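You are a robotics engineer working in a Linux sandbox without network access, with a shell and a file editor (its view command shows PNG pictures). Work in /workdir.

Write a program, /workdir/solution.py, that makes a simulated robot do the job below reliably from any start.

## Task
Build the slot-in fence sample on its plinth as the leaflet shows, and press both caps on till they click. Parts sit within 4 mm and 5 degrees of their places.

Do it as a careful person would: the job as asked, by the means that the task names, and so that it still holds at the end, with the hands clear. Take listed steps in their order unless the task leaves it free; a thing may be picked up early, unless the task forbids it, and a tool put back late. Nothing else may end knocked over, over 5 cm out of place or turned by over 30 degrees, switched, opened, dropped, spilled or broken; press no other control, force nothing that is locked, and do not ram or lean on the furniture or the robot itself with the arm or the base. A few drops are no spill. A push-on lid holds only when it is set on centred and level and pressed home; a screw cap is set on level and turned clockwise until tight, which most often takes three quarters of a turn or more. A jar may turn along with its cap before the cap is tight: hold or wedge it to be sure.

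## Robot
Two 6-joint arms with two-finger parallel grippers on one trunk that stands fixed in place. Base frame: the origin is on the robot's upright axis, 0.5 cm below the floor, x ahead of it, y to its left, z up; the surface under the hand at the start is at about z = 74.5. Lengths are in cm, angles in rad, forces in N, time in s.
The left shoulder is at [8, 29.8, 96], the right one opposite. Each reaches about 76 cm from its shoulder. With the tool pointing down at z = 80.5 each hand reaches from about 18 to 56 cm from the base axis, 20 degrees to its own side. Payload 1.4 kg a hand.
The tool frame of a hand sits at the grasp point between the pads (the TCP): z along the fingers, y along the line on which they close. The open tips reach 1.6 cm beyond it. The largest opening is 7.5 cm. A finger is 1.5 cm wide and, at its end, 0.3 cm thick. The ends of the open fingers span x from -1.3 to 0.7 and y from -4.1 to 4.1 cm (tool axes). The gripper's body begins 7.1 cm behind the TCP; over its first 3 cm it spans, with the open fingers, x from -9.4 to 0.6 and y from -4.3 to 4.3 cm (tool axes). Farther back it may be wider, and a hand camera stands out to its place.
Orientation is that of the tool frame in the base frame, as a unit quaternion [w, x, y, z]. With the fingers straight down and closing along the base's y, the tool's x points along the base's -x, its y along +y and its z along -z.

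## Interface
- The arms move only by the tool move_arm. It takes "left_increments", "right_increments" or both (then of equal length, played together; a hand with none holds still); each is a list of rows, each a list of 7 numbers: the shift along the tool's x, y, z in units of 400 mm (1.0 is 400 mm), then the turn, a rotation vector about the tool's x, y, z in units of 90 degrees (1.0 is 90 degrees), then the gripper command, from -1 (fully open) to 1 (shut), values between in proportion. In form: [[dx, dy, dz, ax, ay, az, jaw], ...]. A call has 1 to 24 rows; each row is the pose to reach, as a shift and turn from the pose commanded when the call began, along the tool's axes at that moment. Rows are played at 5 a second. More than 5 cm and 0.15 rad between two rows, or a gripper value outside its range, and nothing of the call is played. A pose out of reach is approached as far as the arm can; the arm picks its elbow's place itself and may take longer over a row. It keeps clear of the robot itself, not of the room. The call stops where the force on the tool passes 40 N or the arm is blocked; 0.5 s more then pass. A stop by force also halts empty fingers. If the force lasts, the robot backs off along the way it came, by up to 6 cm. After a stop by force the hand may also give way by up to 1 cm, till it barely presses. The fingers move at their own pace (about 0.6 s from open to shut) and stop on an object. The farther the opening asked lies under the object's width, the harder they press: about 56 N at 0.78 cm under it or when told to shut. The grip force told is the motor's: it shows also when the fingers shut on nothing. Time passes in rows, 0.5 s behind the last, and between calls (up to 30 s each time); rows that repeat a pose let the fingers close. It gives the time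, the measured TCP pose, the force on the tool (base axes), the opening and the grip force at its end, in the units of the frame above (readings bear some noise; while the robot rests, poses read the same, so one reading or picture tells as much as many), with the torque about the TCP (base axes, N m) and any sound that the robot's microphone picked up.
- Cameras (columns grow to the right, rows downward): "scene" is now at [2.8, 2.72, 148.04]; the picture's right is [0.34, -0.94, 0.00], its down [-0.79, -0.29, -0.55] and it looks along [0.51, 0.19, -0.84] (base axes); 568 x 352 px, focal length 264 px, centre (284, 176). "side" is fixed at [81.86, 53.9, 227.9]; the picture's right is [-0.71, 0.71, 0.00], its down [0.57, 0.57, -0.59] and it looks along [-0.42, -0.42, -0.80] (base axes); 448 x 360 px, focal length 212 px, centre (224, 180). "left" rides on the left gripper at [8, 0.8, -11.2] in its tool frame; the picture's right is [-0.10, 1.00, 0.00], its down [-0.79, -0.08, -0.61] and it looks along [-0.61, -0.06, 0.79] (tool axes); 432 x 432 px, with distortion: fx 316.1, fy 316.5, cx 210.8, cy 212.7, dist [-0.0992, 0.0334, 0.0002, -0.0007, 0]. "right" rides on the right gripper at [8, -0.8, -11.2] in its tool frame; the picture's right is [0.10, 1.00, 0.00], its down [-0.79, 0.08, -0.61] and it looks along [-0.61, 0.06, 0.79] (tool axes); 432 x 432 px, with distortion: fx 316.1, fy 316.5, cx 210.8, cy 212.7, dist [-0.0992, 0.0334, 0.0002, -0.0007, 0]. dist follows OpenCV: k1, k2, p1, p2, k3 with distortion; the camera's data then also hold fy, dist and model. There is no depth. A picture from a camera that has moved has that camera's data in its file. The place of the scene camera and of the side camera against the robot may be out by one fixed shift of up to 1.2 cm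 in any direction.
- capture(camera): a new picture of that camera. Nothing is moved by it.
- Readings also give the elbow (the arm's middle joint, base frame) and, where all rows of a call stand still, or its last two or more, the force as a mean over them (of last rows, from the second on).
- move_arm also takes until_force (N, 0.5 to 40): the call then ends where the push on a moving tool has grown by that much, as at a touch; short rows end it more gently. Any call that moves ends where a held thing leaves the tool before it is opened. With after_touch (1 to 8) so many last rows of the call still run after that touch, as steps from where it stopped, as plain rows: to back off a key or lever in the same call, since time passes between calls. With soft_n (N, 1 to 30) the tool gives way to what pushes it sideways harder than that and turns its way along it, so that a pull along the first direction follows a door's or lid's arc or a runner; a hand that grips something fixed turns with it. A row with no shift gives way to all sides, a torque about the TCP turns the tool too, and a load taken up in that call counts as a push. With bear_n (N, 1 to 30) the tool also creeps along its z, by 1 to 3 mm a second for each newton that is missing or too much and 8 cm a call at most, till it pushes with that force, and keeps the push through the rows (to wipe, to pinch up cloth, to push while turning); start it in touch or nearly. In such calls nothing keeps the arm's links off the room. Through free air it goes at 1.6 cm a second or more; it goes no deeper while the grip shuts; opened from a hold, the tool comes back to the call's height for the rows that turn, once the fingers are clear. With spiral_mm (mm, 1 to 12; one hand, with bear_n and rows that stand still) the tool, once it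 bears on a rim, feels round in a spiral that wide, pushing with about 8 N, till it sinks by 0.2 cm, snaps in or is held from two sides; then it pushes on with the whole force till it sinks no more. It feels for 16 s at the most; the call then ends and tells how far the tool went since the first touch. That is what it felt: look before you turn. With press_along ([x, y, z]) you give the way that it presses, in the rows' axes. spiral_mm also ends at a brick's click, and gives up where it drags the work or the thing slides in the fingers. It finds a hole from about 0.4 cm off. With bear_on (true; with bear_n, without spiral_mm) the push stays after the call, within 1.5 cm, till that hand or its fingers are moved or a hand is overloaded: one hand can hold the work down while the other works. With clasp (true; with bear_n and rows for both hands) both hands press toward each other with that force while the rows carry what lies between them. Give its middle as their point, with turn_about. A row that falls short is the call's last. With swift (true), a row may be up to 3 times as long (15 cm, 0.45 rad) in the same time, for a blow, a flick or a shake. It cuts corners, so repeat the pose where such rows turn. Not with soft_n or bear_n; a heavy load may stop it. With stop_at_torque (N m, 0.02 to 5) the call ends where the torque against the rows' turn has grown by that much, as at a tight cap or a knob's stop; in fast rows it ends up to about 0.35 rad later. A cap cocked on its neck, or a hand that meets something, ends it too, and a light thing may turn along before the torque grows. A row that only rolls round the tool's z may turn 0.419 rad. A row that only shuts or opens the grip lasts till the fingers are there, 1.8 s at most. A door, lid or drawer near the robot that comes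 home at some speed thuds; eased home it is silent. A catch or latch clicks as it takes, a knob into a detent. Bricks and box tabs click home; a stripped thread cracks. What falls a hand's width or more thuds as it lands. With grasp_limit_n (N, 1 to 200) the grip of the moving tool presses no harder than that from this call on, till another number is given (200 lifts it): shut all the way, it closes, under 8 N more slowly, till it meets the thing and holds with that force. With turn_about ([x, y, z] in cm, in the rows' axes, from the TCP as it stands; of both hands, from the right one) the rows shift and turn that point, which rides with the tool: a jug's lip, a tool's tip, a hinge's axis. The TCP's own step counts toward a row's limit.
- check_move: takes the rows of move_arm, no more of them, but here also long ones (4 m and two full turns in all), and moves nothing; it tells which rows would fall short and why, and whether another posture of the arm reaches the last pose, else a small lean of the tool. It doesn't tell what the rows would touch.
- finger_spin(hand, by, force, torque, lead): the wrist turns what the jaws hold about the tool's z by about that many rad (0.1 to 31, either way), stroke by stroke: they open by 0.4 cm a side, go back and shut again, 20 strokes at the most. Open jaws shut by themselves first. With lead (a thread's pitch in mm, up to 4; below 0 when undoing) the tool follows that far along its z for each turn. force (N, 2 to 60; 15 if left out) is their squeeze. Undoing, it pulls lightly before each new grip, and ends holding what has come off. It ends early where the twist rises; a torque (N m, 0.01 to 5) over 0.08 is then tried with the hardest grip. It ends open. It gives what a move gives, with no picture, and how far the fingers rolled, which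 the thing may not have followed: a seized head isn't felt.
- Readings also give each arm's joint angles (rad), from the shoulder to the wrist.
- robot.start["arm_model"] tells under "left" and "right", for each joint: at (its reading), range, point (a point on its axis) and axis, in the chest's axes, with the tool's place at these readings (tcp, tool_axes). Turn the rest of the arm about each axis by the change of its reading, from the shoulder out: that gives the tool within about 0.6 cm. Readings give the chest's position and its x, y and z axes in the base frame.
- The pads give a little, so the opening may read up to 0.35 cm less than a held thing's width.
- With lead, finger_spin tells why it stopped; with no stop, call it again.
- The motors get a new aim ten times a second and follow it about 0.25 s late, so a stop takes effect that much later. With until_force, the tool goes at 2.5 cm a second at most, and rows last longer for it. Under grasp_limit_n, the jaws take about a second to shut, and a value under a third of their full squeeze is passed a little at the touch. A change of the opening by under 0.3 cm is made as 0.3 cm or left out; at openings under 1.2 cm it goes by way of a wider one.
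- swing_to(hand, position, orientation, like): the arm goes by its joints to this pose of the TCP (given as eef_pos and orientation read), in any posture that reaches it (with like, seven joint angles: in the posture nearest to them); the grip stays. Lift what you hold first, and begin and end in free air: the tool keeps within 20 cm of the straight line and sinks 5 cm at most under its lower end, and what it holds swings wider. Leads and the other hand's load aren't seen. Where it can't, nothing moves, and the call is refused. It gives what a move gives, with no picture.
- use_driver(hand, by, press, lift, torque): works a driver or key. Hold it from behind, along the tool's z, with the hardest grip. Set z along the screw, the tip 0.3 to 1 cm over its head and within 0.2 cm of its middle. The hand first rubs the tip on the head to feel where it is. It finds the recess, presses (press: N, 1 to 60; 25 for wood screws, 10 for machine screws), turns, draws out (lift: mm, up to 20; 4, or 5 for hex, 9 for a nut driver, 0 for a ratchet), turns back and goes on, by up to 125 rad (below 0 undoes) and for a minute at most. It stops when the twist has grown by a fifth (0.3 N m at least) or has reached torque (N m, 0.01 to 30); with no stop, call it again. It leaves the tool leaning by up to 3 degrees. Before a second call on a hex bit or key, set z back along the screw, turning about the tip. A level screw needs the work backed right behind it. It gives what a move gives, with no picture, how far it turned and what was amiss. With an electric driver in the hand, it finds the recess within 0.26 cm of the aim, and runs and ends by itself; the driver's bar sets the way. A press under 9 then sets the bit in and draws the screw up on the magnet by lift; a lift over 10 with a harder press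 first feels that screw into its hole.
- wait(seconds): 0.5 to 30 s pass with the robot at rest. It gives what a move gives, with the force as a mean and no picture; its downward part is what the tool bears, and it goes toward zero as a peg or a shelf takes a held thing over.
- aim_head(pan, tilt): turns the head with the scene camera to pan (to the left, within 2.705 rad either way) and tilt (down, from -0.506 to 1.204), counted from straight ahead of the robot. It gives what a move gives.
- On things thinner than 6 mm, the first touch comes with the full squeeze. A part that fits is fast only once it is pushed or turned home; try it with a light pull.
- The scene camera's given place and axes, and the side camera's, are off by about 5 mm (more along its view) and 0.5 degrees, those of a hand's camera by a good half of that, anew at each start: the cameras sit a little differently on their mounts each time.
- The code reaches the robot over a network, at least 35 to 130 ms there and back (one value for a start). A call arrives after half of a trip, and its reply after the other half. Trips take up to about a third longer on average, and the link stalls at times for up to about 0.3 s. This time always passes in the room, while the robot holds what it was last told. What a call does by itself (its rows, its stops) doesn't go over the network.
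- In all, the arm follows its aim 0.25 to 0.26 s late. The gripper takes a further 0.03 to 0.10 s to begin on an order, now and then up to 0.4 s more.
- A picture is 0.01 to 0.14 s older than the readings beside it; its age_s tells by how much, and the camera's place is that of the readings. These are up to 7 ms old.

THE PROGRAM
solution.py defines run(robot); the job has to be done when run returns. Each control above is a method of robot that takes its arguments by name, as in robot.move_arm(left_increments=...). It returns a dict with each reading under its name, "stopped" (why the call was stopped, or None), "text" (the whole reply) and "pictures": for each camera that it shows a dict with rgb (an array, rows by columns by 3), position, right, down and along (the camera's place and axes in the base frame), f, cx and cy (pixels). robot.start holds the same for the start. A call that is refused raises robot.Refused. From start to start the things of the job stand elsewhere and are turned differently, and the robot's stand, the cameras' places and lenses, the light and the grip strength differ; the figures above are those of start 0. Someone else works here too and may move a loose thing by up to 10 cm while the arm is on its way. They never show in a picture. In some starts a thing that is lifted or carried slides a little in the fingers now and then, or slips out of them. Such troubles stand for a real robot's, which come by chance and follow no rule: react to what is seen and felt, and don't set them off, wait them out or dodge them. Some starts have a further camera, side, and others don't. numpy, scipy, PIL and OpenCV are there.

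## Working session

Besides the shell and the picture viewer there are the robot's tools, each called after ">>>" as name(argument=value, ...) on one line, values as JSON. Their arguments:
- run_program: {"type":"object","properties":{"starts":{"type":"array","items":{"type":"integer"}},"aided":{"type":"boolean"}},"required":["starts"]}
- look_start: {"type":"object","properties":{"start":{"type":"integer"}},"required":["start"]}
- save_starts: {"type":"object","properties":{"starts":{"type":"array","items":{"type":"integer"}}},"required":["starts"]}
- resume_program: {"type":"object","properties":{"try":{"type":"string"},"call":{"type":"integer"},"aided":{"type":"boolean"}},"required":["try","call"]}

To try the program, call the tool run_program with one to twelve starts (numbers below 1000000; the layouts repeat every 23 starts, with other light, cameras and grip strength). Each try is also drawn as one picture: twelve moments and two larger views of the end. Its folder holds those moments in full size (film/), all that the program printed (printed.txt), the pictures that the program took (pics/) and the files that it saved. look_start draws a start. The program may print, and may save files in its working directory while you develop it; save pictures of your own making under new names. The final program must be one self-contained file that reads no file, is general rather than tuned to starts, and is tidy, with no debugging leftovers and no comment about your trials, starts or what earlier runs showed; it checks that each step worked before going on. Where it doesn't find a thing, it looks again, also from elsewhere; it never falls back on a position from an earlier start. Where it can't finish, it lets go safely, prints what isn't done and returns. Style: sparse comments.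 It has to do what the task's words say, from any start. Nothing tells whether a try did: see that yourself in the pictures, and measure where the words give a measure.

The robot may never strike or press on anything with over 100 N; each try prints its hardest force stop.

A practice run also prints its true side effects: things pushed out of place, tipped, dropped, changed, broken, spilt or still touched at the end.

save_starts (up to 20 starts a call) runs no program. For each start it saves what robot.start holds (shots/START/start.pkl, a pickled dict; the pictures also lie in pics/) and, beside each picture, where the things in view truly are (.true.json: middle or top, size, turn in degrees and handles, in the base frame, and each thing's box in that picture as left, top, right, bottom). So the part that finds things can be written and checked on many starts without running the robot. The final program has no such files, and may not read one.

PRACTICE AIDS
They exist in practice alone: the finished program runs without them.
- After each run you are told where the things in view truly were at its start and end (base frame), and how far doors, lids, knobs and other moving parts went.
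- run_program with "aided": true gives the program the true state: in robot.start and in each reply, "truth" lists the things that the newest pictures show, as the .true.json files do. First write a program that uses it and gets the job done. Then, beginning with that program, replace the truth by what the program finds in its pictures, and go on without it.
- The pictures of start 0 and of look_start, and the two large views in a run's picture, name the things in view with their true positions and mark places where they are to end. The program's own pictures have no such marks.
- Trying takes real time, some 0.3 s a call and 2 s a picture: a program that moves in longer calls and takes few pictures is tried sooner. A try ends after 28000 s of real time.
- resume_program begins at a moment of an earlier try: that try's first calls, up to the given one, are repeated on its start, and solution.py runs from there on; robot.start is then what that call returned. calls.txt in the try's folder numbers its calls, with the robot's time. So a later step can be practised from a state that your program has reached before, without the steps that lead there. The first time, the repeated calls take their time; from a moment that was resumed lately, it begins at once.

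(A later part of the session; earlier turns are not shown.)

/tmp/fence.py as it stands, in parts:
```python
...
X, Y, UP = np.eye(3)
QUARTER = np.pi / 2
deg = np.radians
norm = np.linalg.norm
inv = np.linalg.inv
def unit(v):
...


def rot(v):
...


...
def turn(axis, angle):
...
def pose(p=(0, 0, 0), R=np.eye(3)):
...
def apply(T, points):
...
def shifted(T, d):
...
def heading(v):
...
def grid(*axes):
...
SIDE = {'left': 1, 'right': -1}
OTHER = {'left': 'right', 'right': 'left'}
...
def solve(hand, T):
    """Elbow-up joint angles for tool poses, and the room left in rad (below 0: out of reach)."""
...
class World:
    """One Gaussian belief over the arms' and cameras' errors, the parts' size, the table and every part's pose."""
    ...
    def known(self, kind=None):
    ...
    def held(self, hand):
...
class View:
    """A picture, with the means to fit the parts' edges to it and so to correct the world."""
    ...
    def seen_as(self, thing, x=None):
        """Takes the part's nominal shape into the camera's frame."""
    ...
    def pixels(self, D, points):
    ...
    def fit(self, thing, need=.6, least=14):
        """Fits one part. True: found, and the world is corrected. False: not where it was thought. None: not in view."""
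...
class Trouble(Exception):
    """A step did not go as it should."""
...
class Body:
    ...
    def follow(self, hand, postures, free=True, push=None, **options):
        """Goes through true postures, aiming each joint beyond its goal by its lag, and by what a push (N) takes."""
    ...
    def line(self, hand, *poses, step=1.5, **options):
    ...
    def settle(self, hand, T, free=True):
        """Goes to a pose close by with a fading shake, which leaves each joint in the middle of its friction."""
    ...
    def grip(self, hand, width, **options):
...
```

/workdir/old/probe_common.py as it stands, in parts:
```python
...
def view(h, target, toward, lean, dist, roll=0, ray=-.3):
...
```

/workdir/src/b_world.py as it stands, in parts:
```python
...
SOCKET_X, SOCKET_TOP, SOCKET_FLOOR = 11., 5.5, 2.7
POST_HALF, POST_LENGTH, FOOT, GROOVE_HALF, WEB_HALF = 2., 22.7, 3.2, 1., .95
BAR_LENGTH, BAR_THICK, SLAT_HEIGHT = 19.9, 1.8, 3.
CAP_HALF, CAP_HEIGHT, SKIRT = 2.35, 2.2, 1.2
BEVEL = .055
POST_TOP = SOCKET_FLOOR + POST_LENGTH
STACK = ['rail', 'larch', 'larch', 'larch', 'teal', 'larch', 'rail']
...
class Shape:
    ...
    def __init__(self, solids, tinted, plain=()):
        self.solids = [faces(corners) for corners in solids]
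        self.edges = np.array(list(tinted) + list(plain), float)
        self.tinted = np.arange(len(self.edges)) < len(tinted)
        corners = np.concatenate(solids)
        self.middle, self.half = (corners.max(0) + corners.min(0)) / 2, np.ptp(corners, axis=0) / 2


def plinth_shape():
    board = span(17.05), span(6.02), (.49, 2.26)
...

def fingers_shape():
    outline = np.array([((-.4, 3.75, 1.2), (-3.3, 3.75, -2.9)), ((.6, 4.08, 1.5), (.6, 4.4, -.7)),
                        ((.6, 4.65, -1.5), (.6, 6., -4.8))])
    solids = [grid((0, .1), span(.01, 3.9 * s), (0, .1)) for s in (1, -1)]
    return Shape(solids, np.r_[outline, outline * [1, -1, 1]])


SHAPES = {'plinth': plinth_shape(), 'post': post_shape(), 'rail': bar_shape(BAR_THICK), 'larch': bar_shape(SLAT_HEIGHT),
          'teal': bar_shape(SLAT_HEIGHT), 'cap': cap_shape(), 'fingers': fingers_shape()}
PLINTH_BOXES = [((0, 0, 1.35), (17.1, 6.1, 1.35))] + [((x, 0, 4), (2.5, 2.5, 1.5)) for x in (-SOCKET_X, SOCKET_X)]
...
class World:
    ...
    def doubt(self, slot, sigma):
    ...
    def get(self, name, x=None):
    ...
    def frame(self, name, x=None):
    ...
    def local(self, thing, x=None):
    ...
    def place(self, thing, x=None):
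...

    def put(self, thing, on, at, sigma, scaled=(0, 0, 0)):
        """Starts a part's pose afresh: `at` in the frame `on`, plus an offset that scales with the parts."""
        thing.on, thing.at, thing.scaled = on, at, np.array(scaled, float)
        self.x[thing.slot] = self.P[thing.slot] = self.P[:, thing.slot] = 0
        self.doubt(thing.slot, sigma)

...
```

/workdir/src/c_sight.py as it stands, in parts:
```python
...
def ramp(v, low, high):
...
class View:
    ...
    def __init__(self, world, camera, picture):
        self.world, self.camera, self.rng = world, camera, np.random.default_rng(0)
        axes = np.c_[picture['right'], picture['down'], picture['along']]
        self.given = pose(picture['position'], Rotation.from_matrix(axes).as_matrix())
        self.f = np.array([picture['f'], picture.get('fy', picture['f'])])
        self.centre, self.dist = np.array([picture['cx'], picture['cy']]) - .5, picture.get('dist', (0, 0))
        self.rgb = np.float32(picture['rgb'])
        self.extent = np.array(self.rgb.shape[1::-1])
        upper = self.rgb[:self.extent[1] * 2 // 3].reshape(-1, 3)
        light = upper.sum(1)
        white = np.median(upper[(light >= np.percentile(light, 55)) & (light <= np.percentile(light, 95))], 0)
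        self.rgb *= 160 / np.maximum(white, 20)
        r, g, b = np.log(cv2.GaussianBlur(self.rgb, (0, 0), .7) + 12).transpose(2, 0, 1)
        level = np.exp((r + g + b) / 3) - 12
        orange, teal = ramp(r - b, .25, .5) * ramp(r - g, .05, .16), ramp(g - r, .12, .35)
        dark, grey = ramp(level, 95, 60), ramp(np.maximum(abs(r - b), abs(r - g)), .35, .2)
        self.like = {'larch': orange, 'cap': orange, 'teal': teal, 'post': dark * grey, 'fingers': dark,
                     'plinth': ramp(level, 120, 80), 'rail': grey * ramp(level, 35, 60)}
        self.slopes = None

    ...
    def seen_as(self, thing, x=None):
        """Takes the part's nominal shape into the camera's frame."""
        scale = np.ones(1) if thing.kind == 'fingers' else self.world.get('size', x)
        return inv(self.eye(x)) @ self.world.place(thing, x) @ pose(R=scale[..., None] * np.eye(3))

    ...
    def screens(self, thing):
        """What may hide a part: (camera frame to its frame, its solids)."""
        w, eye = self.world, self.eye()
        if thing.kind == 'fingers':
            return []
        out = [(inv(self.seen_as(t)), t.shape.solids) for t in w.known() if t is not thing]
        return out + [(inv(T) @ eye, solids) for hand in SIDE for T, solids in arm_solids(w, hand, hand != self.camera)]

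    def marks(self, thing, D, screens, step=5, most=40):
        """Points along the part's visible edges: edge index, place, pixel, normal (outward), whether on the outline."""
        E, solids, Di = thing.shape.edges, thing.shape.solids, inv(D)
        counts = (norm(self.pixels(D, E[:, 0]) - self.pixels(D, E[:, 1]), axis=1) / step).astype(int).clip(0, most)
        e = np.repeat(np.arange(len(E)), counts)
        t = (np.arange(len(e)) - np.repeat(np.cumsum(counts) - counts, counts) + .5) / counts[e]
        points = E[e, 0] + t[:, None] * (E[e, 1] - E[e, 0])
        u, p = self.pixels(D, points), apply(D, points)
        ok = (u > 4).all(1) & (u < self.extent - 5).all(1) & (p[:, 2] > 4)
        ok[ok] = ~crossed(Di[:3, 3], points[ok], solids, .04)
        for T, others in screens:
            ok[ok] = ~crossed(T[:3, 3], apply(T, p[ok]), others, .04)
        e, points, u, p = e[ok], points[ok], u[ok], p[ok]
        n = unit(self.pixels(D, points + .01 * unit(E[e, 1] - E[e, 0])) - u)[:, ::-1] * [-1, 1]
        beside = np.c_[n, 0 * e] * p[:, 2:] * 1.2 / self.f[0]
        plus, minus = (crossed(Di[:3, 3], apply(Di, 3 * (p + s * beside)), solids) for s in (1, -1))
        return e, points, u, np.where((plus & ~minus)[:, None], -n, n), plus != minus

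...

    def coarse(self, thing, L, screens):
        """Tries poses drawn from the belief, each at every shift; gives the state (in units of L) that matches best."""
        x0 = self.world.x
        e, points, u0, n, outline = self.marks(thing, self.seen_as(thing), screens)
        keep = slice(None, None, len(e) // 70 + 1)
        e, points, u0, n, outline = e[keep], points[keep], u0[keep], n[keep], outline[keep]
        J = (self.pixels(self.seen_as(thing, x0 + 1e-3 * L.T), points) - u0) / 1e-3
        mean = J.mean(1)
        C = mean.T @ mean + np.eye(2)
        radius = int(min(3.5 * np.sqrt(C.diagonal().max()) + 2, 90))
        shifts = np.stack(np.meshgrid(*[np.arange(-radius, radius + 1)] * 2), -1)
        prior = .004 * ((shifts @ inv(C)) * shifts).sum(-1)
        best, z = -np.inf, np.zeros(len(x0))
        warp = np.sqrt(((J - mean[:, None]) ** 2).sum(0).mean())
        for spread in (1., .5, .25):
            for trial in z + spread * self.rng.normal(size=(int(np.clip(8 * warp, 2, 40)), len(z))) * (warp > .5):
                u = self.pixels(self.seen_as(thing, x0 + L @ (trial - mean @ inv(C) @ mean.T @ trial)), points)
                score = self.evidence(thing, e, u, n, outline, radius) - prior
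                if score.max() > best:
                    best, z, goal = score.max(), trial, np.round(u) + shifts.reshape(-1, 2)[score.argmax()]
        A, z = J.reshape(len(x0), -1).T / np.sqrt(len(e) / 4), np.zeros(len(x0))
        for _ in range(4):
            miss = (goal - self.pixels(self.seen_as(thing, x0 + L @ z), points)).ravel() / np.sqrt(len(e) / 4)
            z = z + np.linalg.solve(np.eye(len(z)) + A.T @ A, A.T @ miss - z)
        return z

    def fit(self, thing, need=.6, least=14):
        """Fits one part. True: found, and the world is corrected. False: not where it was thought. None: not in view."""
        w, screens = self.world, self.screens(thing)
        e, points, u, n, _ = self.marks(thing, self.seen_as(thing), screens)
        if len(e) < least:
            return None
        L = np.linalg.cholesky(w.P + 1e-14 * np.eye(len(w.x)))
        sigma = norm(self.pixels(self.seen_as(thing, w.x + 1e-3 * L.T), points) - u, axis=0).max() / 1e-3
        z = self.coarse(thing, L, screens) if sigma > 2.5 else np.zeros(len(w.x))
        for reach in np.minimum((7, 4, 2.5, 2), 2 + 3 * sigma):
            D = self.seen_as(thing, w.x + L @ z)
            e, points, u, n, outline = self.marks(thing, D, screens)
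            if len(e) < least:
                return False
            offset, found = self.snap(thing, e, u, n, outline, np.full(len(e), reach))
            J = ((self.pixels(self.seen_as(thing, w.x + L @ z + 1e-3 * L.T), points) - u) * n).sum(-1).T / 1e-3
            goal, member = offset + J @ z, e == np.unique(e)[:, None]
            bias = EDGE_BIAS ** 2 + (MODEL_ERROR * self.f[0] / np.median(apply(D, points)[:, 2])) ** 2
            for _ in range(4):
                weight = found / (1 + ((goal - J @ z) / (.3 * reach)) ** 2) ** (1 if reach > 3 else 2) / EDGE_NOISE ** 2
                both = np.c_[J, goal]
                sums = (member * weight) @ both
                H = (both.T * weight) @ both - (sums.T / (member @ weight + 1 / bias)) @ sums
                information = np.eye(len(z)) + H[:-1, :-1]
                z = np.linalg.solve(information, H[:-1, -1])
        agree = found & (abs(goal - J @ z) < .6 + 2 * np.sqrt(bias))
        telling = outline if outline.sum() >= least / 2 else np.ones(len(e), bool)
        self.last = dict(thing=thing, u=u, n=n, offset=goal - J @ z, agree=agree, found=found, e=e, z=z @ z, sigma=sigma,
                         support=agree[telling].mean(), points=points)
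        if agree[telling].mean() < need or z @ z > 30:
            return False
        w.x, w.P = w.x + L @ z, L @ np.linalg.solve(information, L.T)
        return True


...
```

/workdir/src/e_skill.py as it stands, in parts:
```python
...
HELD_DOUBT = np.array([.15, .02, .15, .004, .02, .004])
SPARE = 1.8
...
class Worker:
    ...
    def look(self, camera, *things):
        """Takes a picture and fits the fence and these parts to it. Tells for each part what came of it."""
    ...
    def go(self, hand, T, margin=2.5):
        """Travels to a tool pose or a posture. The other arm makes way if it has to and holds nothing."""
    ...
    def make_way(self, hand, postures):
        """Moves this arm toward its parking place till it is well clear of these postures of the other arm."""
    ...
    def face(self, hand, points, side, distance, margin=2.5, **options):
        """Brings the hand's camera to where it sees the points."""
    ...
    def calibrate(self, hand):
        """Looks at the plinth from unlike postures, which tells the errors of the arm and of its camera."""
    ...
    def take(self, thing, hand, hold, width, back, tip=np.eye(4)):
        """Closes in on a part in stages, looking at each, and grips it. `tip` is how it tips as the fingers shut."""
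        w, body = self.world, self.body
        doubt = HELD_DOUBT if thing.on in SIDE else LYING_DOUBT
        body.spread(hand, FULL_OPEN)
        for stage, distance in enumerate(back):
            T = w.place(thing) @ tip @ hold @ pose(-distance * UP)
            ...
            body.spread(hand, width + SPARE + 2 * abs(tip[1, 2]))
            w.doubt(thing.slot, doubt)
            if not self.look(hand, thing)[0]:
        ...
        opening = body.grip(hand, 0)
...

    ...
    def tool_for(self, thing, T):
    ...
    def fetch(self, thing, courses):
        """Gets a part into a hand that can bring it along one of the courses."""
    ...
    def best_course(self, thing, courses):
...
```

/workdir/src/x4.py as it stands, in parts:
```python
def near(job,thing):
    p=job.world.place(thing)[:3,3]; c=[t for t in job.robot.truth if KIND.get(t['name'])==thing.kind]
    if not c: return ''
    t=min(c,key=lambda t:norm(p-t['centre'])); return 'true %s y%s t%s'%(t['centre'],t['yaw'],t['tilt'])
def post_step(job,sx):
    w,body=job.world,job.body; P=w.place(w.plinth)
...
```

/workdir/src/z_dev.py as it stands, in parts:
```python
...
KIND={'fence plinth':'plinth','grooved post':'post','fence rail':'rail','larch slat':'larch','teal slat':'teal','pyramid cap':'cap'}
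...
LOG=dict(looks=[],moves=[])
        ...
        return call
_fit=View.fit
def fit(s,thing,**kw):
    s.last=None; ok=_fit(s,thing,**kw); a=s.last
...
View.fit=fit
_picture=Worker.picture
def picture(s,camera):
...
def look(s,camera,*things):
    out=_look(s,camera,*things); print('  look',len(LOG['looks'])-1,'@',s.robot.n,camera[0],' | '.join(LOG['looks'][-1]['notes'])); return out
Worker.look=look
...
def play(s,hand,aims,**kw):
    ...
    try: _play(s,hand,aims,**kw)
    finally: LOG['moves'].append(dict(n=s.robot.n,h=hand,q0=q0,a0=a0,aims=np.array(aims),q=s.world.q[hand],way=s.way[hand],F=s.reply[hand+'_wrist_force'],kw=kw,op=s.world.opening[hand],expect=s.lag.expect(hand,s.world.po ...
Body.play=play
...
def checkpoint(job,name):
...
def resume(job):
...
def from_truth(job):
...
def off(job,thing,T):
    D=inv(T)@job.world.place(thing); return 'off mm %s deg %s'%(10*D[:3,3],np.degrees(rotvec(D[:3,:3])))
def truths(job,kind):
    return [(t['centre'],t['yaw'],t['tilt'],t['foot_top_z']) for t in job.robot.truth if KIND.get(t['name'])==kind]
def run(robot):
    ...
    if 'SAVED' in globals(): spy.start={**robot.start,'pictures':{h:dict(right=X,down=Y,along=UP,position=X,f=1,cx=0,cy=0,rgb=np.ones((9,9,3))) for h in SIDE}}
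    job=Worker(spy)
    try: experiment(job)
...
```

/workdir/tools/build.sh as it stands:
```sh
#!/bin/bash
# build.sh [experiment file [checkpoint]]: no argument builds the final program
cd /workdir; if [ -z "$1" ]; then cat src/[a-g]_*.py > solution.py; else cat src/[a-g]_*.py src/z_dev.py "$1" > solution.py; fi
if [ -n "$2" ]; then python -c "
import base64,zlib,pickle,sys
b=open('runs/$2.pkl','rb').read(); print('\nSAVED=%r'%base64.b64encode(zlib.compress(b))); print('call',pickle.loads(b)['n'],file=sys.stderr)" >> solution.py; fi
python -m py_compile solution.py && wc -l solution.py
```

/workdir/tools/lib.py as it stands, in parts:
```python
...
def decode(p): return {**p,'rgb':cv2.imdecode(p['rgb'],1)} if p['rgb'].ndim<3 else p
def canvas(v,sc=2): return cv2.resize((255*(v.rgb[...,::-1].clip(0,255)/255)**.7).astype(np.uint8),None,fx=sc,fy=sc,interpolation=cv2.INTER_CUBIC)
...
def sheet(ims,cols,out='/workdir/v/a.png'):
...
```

View /workdir/v/a.png

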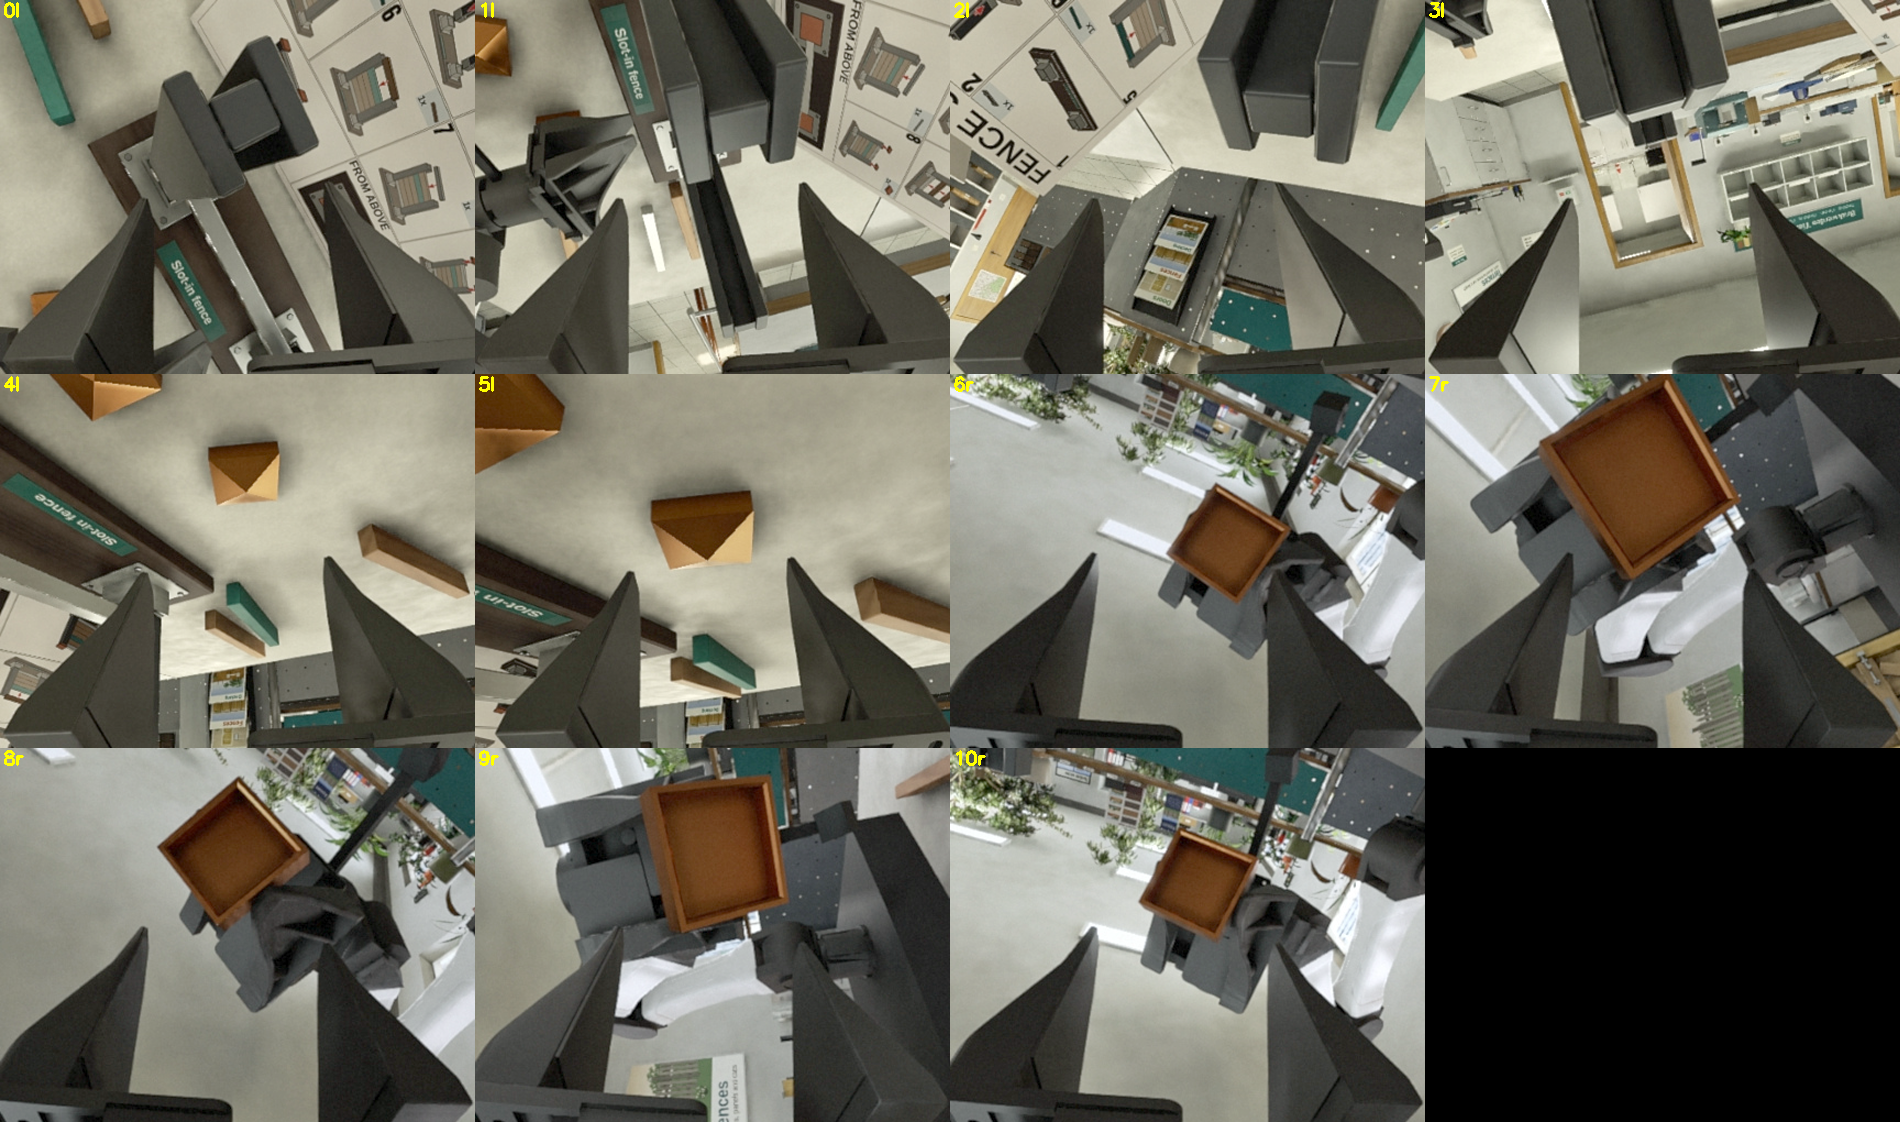

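```bash
cd /workdir/tools; export OMP_NUM_THREADS=1; cat >> lib.py <<'EOF'
import zlib
def load(run): return pickle.load(open(f'/workdir/runs/{run}/log.pkl','rb'))
def world_of(l):
    d=pickle.loads(zlib.decompress(l['world'])); w=World(74.)
    for k,v in d.items():
        if k!='things': setattr(w,k,v)
    w.P=w.L.astype(float)@w.L.T.astype(float)
    for t,e in zip(w.things,d['things']): t.__dict__.update(e)
    return w
def view_of(l): w=world_of(l); return w,View(w,l['cam'],decode(l['pic']))
EOF
cat > q3.py <<'EOF'
from lib import *
L=load('012_start0')['looks']; ims=[]
for k,kind,z in ((0,'post',11.35),(1,'post',11.35),(2,'post',11.35),(7,'cap',-1.1),(9,'cap',-1.1),(9,'cap',-.2)):
    w,v=view_of(L[k]); t=min(w.known('post'),key=lambda t:t.scaled[0]) if kind=='post' else w.held('left')
    print(v.fit(t)); g=(np.arange(540)-269.5)/100; xx,yy=np.meshgrid(g,g); pts=np.c_[xx.ravel(),yy.ravel(),0*xx.ravel()+z]
    u=v.pixels(v.seen_as(t),pts).reshape(540,540,2).astype(np.float32); im=cv2.remap(canvas(v,1),u[...,0],u[...,1],cv2.INTER_CUBIC)
    for a in (-2,-1,0,1,2):
        for b in range(0,540,12): im[b:b+3,int(270+a*100)]=(0,255,0); im[int(270+a*100),b:b+3]=(0,255,0)
    ims.append(im)
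sheet(ims,3)
EOF
python q3.py
```

```text
True
True
True
True
True
True
```

View /workdir/v/a.png

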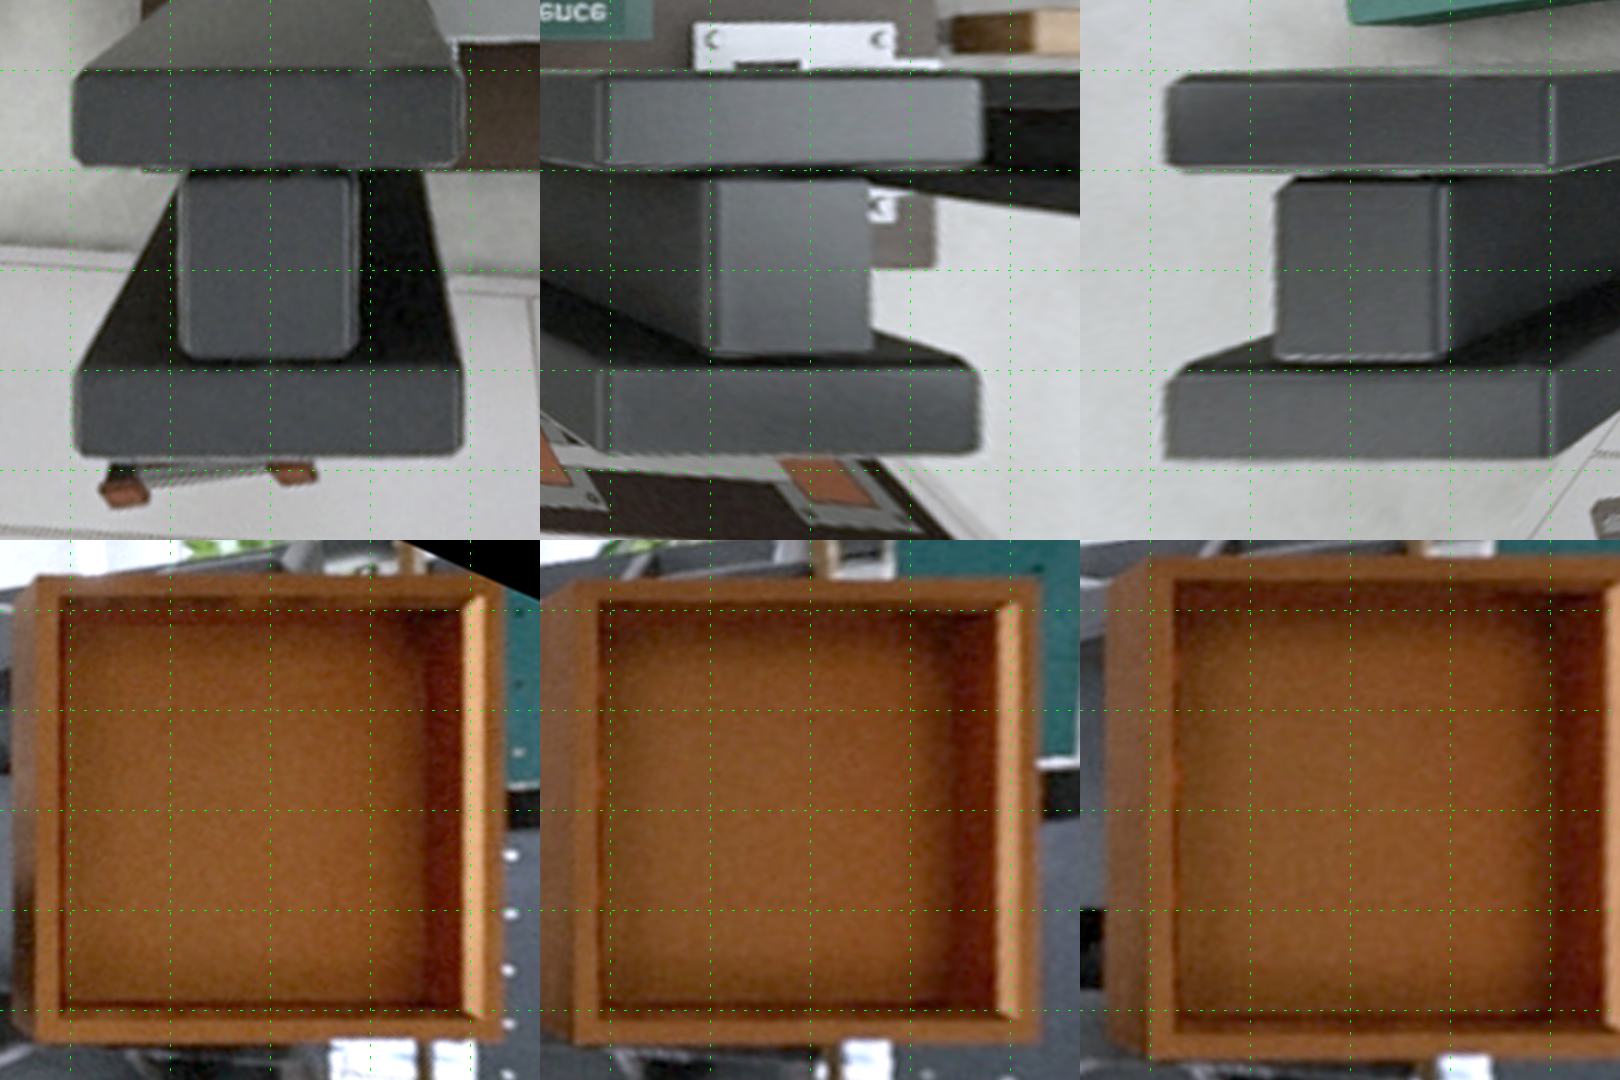

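```bash
cd /workdir && python - <<'EOF'
s=open('src/b_world.py').read()
s=s.replace("2., 22.7, 3.2, 1., .95","2., 22.7, 3.1, 1., .87")
s=s.replace("CAP_HALF, CAP_HEIGHT, SKIRT = 2.35, 2.2, 1.2","CAP_HALF, CAP_HEIGHT, SKIRT, CAP_DEPTH = 2.34, 2.2, 1.2, .9")
s=s.replace("""np.ptp(corners, axis=0) / 2
""","""np.ptp(corners, axis=0) / 2
        slender = self.half.max() > 4 * np.median(self.half)
        self.ends = (abs(unit(self.edges[:, 1] - self.edges[:, 0]))[:, self.half.argmax()] < .5) & slender
""")
a=s.index('def fingers_shape'); b=s.index('SHAPES =')
s=s[:a]+s[b:]
s=s.replace(", 'fingers': fingers_shape()","")
s=s.replace('''    def put(self''','''    def spread(self, measure):
        """The standard deviations of what a function of the state gives."""
        L = np.linalg.cholesky(self.P + 1e-14 * np.eye(len(self.x)))
        return norm(measure(self.x + 1e-3 * L.T) - measure(self.x), axis=0) / 1e-3

    def loosen(self, thing, sigma, lengthwise=0.):
        """Allows for the part having moved by this much, and along its length by more."""
        along = np.r_[self.local(thing)[:3, thing.shape.half.argmax()], 0, 0, 0] * lengthwise * thing.shape.ends.any()
        self.doubt(thing.slot, np.diag(np.square(sigma)) + np.outer(along, along))

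    def put(self''')
open('src/b_world.py','w').write(s)

s=open('src/c_sight.py').read()
s=s.replace("dark, grey = ramp(level, 95, 60)","dark, grey = ramp(level, 130, 75)")
s=s.replace(" 'fingers': dark,\n                     'plinth': ramp(level, 120, 80),"," 'plinth': dark,\n                    ")
s=s.replace("""        scale = np.ones(1) if thing.kind == 'fingers' else self.world.get('size', x)
""","""        scale = self.world.get('size', x)
""")
s=s.replace("""        if thing.kind == 'fingers':
            return []
""","")
s=s.replace("def marks(self, thing, D, screens, step=5, most=40):","def marks(self, thing, D, screens, edges=True, most=40):")
s=s.replace("""        counts = (norm(self.pixels(D, E[:, 0]) - self.pixels(D, E[:, 1]), axis=1) / step).astype(int).clip(0, most)
""","""        lengths = norm(self.pixels(D, E[:, 0]) - self.pixels(D, E[:, 1]), axis=1)
        counts = (lengths * edges / np.where(thing.shape.ends, 3, 5)).astype(int).clip(0, most)
""")
s=s.replace("def coarse(self, thing, L, screens):","def coarse(self, thing, L, marks):")
s=s.replace("""        e, points, u0, n, outline = self.marks(thing, self.seen_as(thing), screens)
        keep = slice(None, None, len(e) // 70 + 1)
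        e, points, u0, n, outline = e[keep], points[keep], u0[keep], n[keep], outline[keep]
""","""        e, points, u0, n, outline = (part[::len(part) // 70 + 1] for part in marks)
""")
a=s.index('    def fit('); b=s.index("        for reach in np.minimum")
s=s[:a]+'''    def fit(self, thing, need=.5, least=14):
        """Fits one part. True: found, and the world is corrected. False: not where it was thought. None: not in view."""
        screens, ends = self.screens(thing), thing.shape.ends
        found = self.match(thing, ~ends, screens, need, least)
        if found and ends.any():
            self.match(thing, ends, screens, need, 6)
        return found

    def match(self, thing, edges, screens, need, least):
        w = self.world
        marks = e, points, u, n, _ = self.marks(thing, self.seen_as(thing), screens, edges)
        if len(e) < least:
            return None
        L = np.linalg.cholesky(w.P + 1e-14 * np.eye(len(w.x)))
        sigma = norm(((self.pixels(self.seen_as(thing, w.x + 1e-3 * L.T), points) - u) * n).sum(-1), axis=0).max() / 1e-3
        z = self.coarse(thing, L, marks) if sigma > 2.5 else np.zeros(len(w.x))
'''+s[b:]
s=s.replace("self.marks(thing, D, screens)\n","self.marks(thing, D, screens, edges)\n")
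s=s.replace('''        self.last = dict(thing=thing, u=u, n=n, offset=goal - J @ z, agree=agree, found=found, e=e, z=z @ z, sigma=sigma,
                         support=agree[telling].mean(), points=points)
''','''        self.last = dict(u=u, n=n, offset=goal - J @ z, agree=agree, found=found, e=e, z=z @ z, sigma=sigma, support=agree[telling].mean())  # DEV
''')
open('src/c_sight.py','w').write(s)

s=open('src/e_skill.py').read()
s=s.replace("w.doubt(thing.slot, doubt)","w.loosen(thing, doubt, .6 * (stage == 0))")
import re
s=re.sub(r"(?m)^(\s+print\(.*\))$",r"\1  # DEV",s)
open('src/e_skill.py','w').write(s)

s=open('src/z_dev.py').read()
a=s.index('_fit=View.fit'); b=s.index('_picture=')
s=s[:a]+'''_match=View.match
def match(s,thing,edges,*args):
    s.last=None; ok=_match(s,thing,edges,*args); a=s.last
    if a and hasattr(s,'fits'):
        s.fits.append((ok,{k:v for k,v in a.items() if k in('u','agree','found')})); s.notes.append('%s%s n%d s%.1f %.2f z%.0f'%('+' if (edges&thing.shape.ends).any() else '| '+thing.kind,'' if ok else '!',len(a['u']),a['sigma'],a['support'],a['z']))
    return ok
View.match=match
'''+s[b:]
s=s.replace("' | '.join(LOG","' '.join(LOG")
s=s.replace("def truths(","""def near(job,thing):
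    p=job.world.place(thing)[:3,3]; c=[t for t in job.robot.truth if KIND.get(t['name'])==thing.kind]
    if not c: return ''
    t=min(c,key=lambda t:norm(p-t['centre'])); return 'true %s y%s t%s'%(t['centre'],t['yaw'],t['tilt'])
def truths(""")
s=s.replace("job=Worker(spy)","job=Builder(spy)")
open('src/z_dev.py','w').write(s)
EOF
cat > src/g_job.py <<'EOF'
# ---------------------------------------------------------------- the job

POST_MIDDLE = SOCKET_FLOOR + POST_LENGTH / 2
HEIGHTS = np.array([BAR_THICK if kind == 'rail' else SLAT_HEIGHT for kind in STACK])
LEVELS = SOCKET_FLOOR + FOOT + np.cumsum(HEIGHTS) - HEIGHTS / 2
CAP_LEVEL = POST_TOP - CAP_DEPTH + CAP_HEIGHT / 2
# share of the tilt, sideways shift toward the wall that guides, depth
ENTRY = [(1, -.3, -.5), (1, -.3, .27), (1, -.3, .27), (1, .3, .36), (1, .3, .36), (.5, .35, .55), (0, .3, .85), (0, 0, 1.2)]


class Fitting:
    """A way into a close fit: tilted, so that one edge or corner dips in first, leans on its wall and guides the rest."""

    def __init__(self, world, kind, mouth, spin, low):
        self.world, self.kind, self.mouth, self.spin, self.low = world, kind, mouth, pose(R=spin), np.array([*low, 0.])

    def at(self, tilt=0., shift=0., depth=0.):
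        half = (SHAPES[self.kind].half + BEVEL * (self.kind != 'cap')) * self.world.size
        corner, wall = self.low * half, self.low * (-1 if self.kind == 'cap' else 1)
        lean = rot(np.cross(UP, self.low) * tilt * deg(20 if self.kind in STACK else 8))
        return self.mouth() @ pose(corner + shift * wall - depth * UP, lean) @ pose(half * UP - corner) @ self.spin


class Builder(Worker):
    def posts(self):
        return sorted([t for t in self.world.known('post') if t.on == 'plinth'], key=lambda t: t.scaled[0])

    def slot(self, level):
        """The pose midway between the posts at a height."""
        w = self.world
        a, b = (apply(w.place(post), w.size * (level - POST_MIDDLE) * UP) for post in self.posts())
        return pose((a + b) / 2, turn(2, heading(b - a)))

    def bring(self, thing, fittings, depths):
        """Fetches a part and holds it over its place. Gives the fitting chosen, and the arm's postures along it."""
        w = self.world
        courses = [[f.at(1, 0, -2.5)] + [f.at(depth=d) for d in depths] for f in fittings]
        if thing.on not in SIDE:
            self.fetch(thing, courses)
        k = self.best_course(thing, courses)
        ahead = [solve(thing.on, self.tool_for(thing, T))[0] for T in courses[k]]
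        self.make_way(OTHER[thing.on], ahead)
        self.go(thing.on, ahead[0], 1.5)
        self.body.line(thing.on, self.tool_for(thing, fittings[k].at(1, -.3, -.8)))
        print('low', fittings[k].low, 'grip', thing.on, inv(w.local(thing))[:3, 2:].T.ravel())  # DEV
        return fittings[k], ahead

    def enter(self, thing, fitting, views, ahead):
        """Lines a part up as the other hand's camera sees it, and eases it in. False if it stays on the rim."""
        w, hand, eye = self.world, thing.on, OTHER[thing.on]
        w.loosen(thing, HELD_DOUBT, .4)
        for post in self.posts():
            w.doubt(post.slot, [.03, .03, .001, .003, .003, .008])
        for points, side, distance in views:
            self.face(eye, apply(fitting.mouth(), points * w.size), fitting.mouth()[:3, :3] @ side, distance,
                      spread=.25, own=[thing, w.plinth, *self.posts()], others=ahead)
            if side is views[-1][1]:
                self.body.settle(hand, self.tool_for(thing, fitting.at(*ENTRY[0])))
            self.look(eye, thing)
        for _ in range(3):
            corners = thing.shape.half * w.size * grid((-1, 1), (-1, 1), [-1])
            miss = apply(w.place(thing), corners) - apply(fitting.at(*ENTRY[0]), corners)
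            print('miss mm', 10 * (miss @ fitting.mouth()[:3, :3])[[0, 3]].ravel(), near(self, thing))  # DEV
            if abs(miss @ fitting.mouth()[:3, :3] / [.06, .12, .12]).max() < 1:
                break
            self.body.settle(hand, self.tool_for(thing, fitting.at(*ENTRY[0])))
        self.body.line(hand, *[self.tool_for(thing, fitting.at(*step)) for step in ENTRY[1:]], step=.6, free=False)
        left = (inv(fitting.at(*ENTRY[-1])) @ w.place(thing))[2, 3]
        print('ENTERED' if left < .55 else 'HANGS', thing.kind, off(self, thing, fitting.at(*ENTRY[-1])), self.body.reply[hand + '_wrist_force'])  # DEV
        return left < .55

    def insert(self, thing, fittings, depths, views):
        for _ in range(3):
            fitting, ahead = self.bring(thing, fittings, depths)
            if self.enter(thing, fitting, views(SIDE[OTHER[thing.on]]), ahead):
                return fitting
            self.look(OTHER[thing.on], thing)  # DEV
            self.body.line(thing.on, shifted(self.world.frame(thing.on), 2 * UP))
        raise Trouble(f'the {thing.kind} does not go in')

    def set_post(self, end):
        w, body = self.world, self.body
        post = w.held('left') or w.held('right') or max([t for t in w.known('post') if t.on == 'table'], key=lambda t: end * (inv(w.place(w.plinth)) @ w.place(t))[0, 3])

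        def mouth():
            return w.place(w.plinth) @ pose(w.size * np.array([end * SOCKET_X, 0, SOCKET_TOP]))

        def views(eye):
            points = grid((-2, 2), (-2, 2), (-2, 2, 6))
            return [(points, [-eye, -.4, .5], 21), (points, [0, -1, .5], 21)]

        depth = w.size * (SOCKET_TOP - SOCKET_FLOOR)
        fittings = [Fitting(w, 'post', mouth, turn(2, spin), low) for spin in (0, np.pi) for low in grid((1, -1), (1, -1))]
        fitting, hand = self.insert(post, fittings, [depth], views), post.on
        body.line(hand, self.tool_for(post, fitting.at(depth=depth + .2)), step=.8, free=False)
        print('down', off(self, post, fitting.at(depth=depth)))  # DEV
        T = w.frame(hand)
        w.put(post, 'plinth', fitting.spin, [.05, .05, .03, .003, .003, .012], [end * SOCKET_X, 0, POST_MIDDLE])
        body.spread(hand, w.opening[hand] + SPARE)
        body.line(hand, T, T, T, T @ pose(-7 * UP))
        self.look(OTHER[hand], post)
        print('end', near(self, post))  # DEV

    def slide_in(self, level):
        w, body, kind = self.world, self.body, STACK[level]
        bar = w.held('left') or w.held('right') or min([t for t in w.known(kind) if t.on == 'table'], key=lambda t: w.place(t)[0, 3])

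        def views(eye):
            return [(grid(-eye * np.array([7, 13]), (-2, 2), (-3, 3)), [-.2 * eye, -1, .6], 18),
                    (grid(-eye * np.array([12, 9, -9]), (-2, 2), (-2, 2)), [-eye, 0, .7], 27)]

        depth = w.size * (POST_TOP + HEIGHTS[level] / 2 - LEVELS[level])
        fittings = [Fitting(w, kind, lambda: self.slot(POST_TOP), turn(2, spin), (0, low)) for spin in (0, np.pi) for low in (1, -1)]
        fitting, hand = self.insert(bar, fittings, np.linspace(0, depth - 2.2, 3), views), bar.on
        body.line(hand, self.tool_for(bar, shifted(self.slot(LEVELS[level]), 1.2 * UP) @ fitting.spin), step=1.1, free=False)
        print('down', off(self, bar, fitting.at(depth=depth - 1.2)), body.reply[hand + '_wrist_force'])  # DEV
        T = w.frame(hand)
        body.grip(hand, w.opening[hand] + .7)
        w.put(bar, 'plinth', fitting.spin, [.1, .07, .1, .02, .003, .004], LEVELS[level] * UP)
        body.line(hand, T @ pose(-6 * UP))
        self.look(hand, bar)
        print('end', off(self, bar, fitting.at(depth=depth)), near(self, bar), truths(self, 'post'))  # DEV

    def press_cap(self, end):
        w, body, post = self.world, self.body, self.posts()[end > 0]
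        cap = w.held('left') or w.held('right') or max([t for t in w.known('cap') if t.on == 'table'], key=lambda t: end * (inv(w.place(w.plinth)) @ w.place(t))[0, 3])

        def mouth():
            return w.place(post) @ pose(w.size * POST_LENGTH / 2 * UP) @ inv(post.at)

        def views(eye):
            points = grid((-2.5, 2.5), (-2.5, 2.5), (-4, 0, 2))
            return [(points, [-eye, -.2, .3], 17), (points, [0, -1, .3], 17)]

        fittings = [Fitting(w, 'cap', mouth, turn(2, k * QUARTER), low) for k in range(4) for low in grid((1, -1), (1, -1))]
        fitting, hand = self.insert(cap, fittings, [w.size * CAP_DEPTH], views), cap.on
        checkpoint(self, 'capon%d' % end)  # DEV
        T = self.tool_for(cap, fitting.at(depth=w.size * CAP_DEPTH))
        for force in (0, 5, 10, 15, 20, 25, 30):
            body.follow(hand, [solve(hand, T)[0]] * 3, free=False, push=-np.linspace(max(force - 5, 0), force, 4)[1:, None] * UP)
            text = body.reply['text'].split('head pan')[1]
            self.look(OTHER[hand], cap)
            print(force, off(self, cap, fitting.at()), near(self, cap), body.reply[hand + '_wrist_force'], text)  # DEV
        body.follow(hand, [solve(hand, T)[0]] * 6, free=False, push=-np.linspace(25, 0, 6)[:, None] * UP)
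        body.follow(hand, [solve(hand, T)[0]] * 2, free=False, push=[1.5 * UP] * 2)
        self.look(OTHER[hand], cap)
        print('pull', off(self, cap, fitting.at()), near(self, cap), body.reply[hand + '_wrist_force'])  # DEV
        w.put(cap, 'plinth', fitting.spin, [.15, .15, .1, .01, .01, .02], [end * SOCKET_X, 0, CAP_LEVEL])
        body.spread(hand, w.opening[hand] + SPARE)
        body.line(hand, T, T, T, T @ pose(-7 * UP))
        self.look(OTHER[hand], cap)
        print('end', off(self, cap, fitting.at()), near(self, cap), truths(self, 'post'), truths(self, 'plinth'))  # DEV
EOF
cat > src/x3.py <<'EOF'
def experiment(job):
    w,body=job.world,job.body
    if not resume(job):
        from_truth(job)
        for h in SIDE: job.calibrate(h)
        print('size',w.size,'table',w.table); checkpoint(job,'cal')
    for sx in (-1,1)[len(job.posts()):]:
        job.set_post(sx); checkpoint(job,'post%d'%sx)
    for level in range(sum(t.on=='plinth' and t.kind in STACK for t in w.things),7):
        job.slide_in(level); checkpoint(job,'bar%d'%level)
    for sx in (-1,1):
        job.press_cap(sx); checkpoint(job,'cap%d'%sx)
    print('lag',body.lag.x[:48].reshape(8,6)*1000,body.lag.x[48:])
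EOF
tools/build.sh src/x3.py 010_start0/cal
```

```text
1324 solution.py
call 40
```

>>> resume_program(try="010_start0", call=40, aided=true)

```text
start 0: the program ran to its end; ended at 504 s after 177 calls; force stops 0; side effects: slot larch1 is still touched; picture: runs/013_start0/film.png
truly, at the start (base frame, cm): fence plinth middle [53.3, 24.2, 77.2], turned -76.0 degrees; grooved post middle [53.1, 55.9, 85.7], turned -74.0 degrees; grooved post middle [61.6, -1.1, 85.7], turned -93.0 degrees; fence rail middle [35.7, 51.8, 75.4], turned -75.0 degrees; larch slat middle [38.4, -7.5, 76.0], turned -94.0 degrees; larch slat middle [21.1, 42.3, 76.0], turned -49.0 degrees; larch slat middle [57.0, -5.5, 76.0], turned -76.0 degrees; teal slat middle [41.3, 51.5, 76.0], turned -85.0 degrees; larch slat middle [45.7, 58.6, 76.0], turned -79.0 degrees; fence rail middle [51.9, -10.5, 75.4], turned -83.0 degrees; pyramid cap middle [36.6, 24.5, 75.6], turned -101.0 degrees; pyramid cap middle [41.7, 14.3, 75.6], turned -83.0 degrees; fence sample leaflet middle [70.4, 33.5, 86.8], turned -73.0 degrees
truly, at the end (base frame, cm): fence plinth middle [53.3, 24.2, 77.2], turned -76.0 degrees; grooved post middle [50.7, 34.7, 88.4], turned -76.0 degrees; grooved post middle [55.9, 13.6, 88.4], turned -76.0 degrees; fence rail middle [53.3, 24.2, 81.0], turned 104.0 degrees; larch slat middle [53.6, 24.2, 102.7], turned -77.0 degrees; larch slat middle [53.3, 24.1, 83.4], turned -76.0 degrees; larch slat middle [57.0, -5.5, 76.0], turned -76.0 degrees; teal slat middle [41.3, 51.5, 76.0], turned -85.0 degrees; larch slat middle [45.7, 58.6, 76.0], turned -79.0 degrees; fence rail middle [51.9, -10.5, 75.4], turned -83.0 degrees; pyramid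 cap middle [36.6, 24.5, 75.6], turned -101.0 degrees; pyramid cap middle [41.7, 14.3, 75.6], turned -83.0 degrees; fence sample leaflet middle [70.4, 33.5, 86.8], turned -73.0 degrees
+ n68 s0.9 0.95 z1 | larch n50 s2.7 0.84 z0 + n43 s1.1 0.76 z12
miss mm [-0.75 -0.61 -1.38 -0.65 -1.76 -1.03] true [53.4, 24.6, 101.7] y-77.0 t19
miss mm [-3.48 -2.94 -0.46 -3.55 -1.78  0.31] true [53.5, 24.6, 101.9] y-76.0 t19
miss mm [-0.16 -0.48 -2.56 -0.13 -0.67 -2.05] true [53.9, 24.2, 101.7] y-77.0 t19
HANGS larch off mm [ 1.05  1.86 10.93] deg [ 1.38  0.96 -0.26] [0.5, 0.3, 0.9]
  look 30 @ 190 l | plinth n64 s0.4 1.00 z0 | post n34 s0.3 1.00 z0 + n66 s0.4 0.90 z0 | larch n51 s1.2 0.71 z7 + n48 s1.7 0.60 z1
low [0. 1. 0.] grip right [-0.17  0.99 -0.    2.13 -1.13  0.09]
  look 31 @ 195 l | plinth n67 s1.6 1.00 z1 | post n120 s1.2 0.95 z1 + n118 s0.7 0.97 z2 | larch n33 s2.7 1.00 z1 + n35 s8.0 0.94 z0
  look 32 @ 198 l | plinth n32 s1.4 1.00 z0 | larch n35 s2.4 0.68 z1 + n49 s1.2 0.79 z2
miss mm [-0.29  1.06  3.18 -0.2  -0.03  3.31] true [53.6, 24.4, 102.1] y-77.0 t19
miss mm [-0.31  0.63 -0.49 -0.29  0.47 -0.17] true [53.7, 24.3, 101.7] y-76.0 t19
HANGS larch off mm [1.65 0.84 7.43] deg [ 0.65  0.91 -0.2 ] [-0.6, -0.8, 1.2]
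  look 33 @ 201 l | plinth n31 s0.5 1.00 z0 | larch! n26 s1.2 0.27 z1
low [0. 1. 0.] grip right [-0.17  0.99 -0.    2.19 -1.16  0.1 ]
  look 34 @ 207 l | plinth n153 s1.2 0.92 z4 | post n79 s1.0 0.90 z1 + n99 s0.7 0.93 z3 | larch n34 s2.5 0.54 z1 + n33 s7.7 1.00 z0
  look 35 @ 211 l | plinth n86 s1.5 0.97 z1 | post n50 s0.8 1.00 z4 + n62 s0.8 0.94 z2 | larch n30 s2.3 0.65 z2 + n49 s1.0 0.86 z1
miss mm [-0.47 -1.64  2.45 -0.35 -2.92  3.24] true [53.2, 24.5, 102.2] y-77.0 t19
miss mm [-3.09 -3.51  0.01 -3.23 -1.9  -0.12] true [53.4, 24.5, 101.6] y-76.0 t19
miss mm [ 0.5  -0.49 -3.79  0.54 -0.65 -3.11] true [53.8, 24.1, 101.3] y-77.0 t20
HANGS larch off mm [ 0.52  1.05 10.95] deg [ 1.45  0.94 -0.1 ] [0.4, 0.8, 0.8]
  look 36 @ 216 l | plinth n87 s0.3 1.00 z0 | post n51 s0.3 1.00 z0 + n59 s0.4 0.94 z0 | larch! n35 s1.2 0.39 z6
Traceback (most recent call last):
  File "solution.py", line 1307, in run
    try: experiment(job)
         ~~~~~~~~~~^^^^^
  File "solution.py", line 1319, in experiment
    job.slide_in(level); checkpoint(job,'bar%d'%level)
    ~~~~~~~~~~~~^^^^^^^
  File "solution.py", line 1194, in slide_in
    fitting, hand = self.insert(bar, fittings, np.linspace(0, depth - 2.2, 3), views), bar.on
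                    ~~~~~~~~~~~^^^^^^^^^^^^^^^^^^^^^^^^^^^^^^^^^^^^^^^^^^^^^^^^^^^^^^
  File "solution.py", line 1159, in insert
    raise Trouble(f'the {thing.kind} does not go in')
<run_path>.Trouble: the larch does not go in
```

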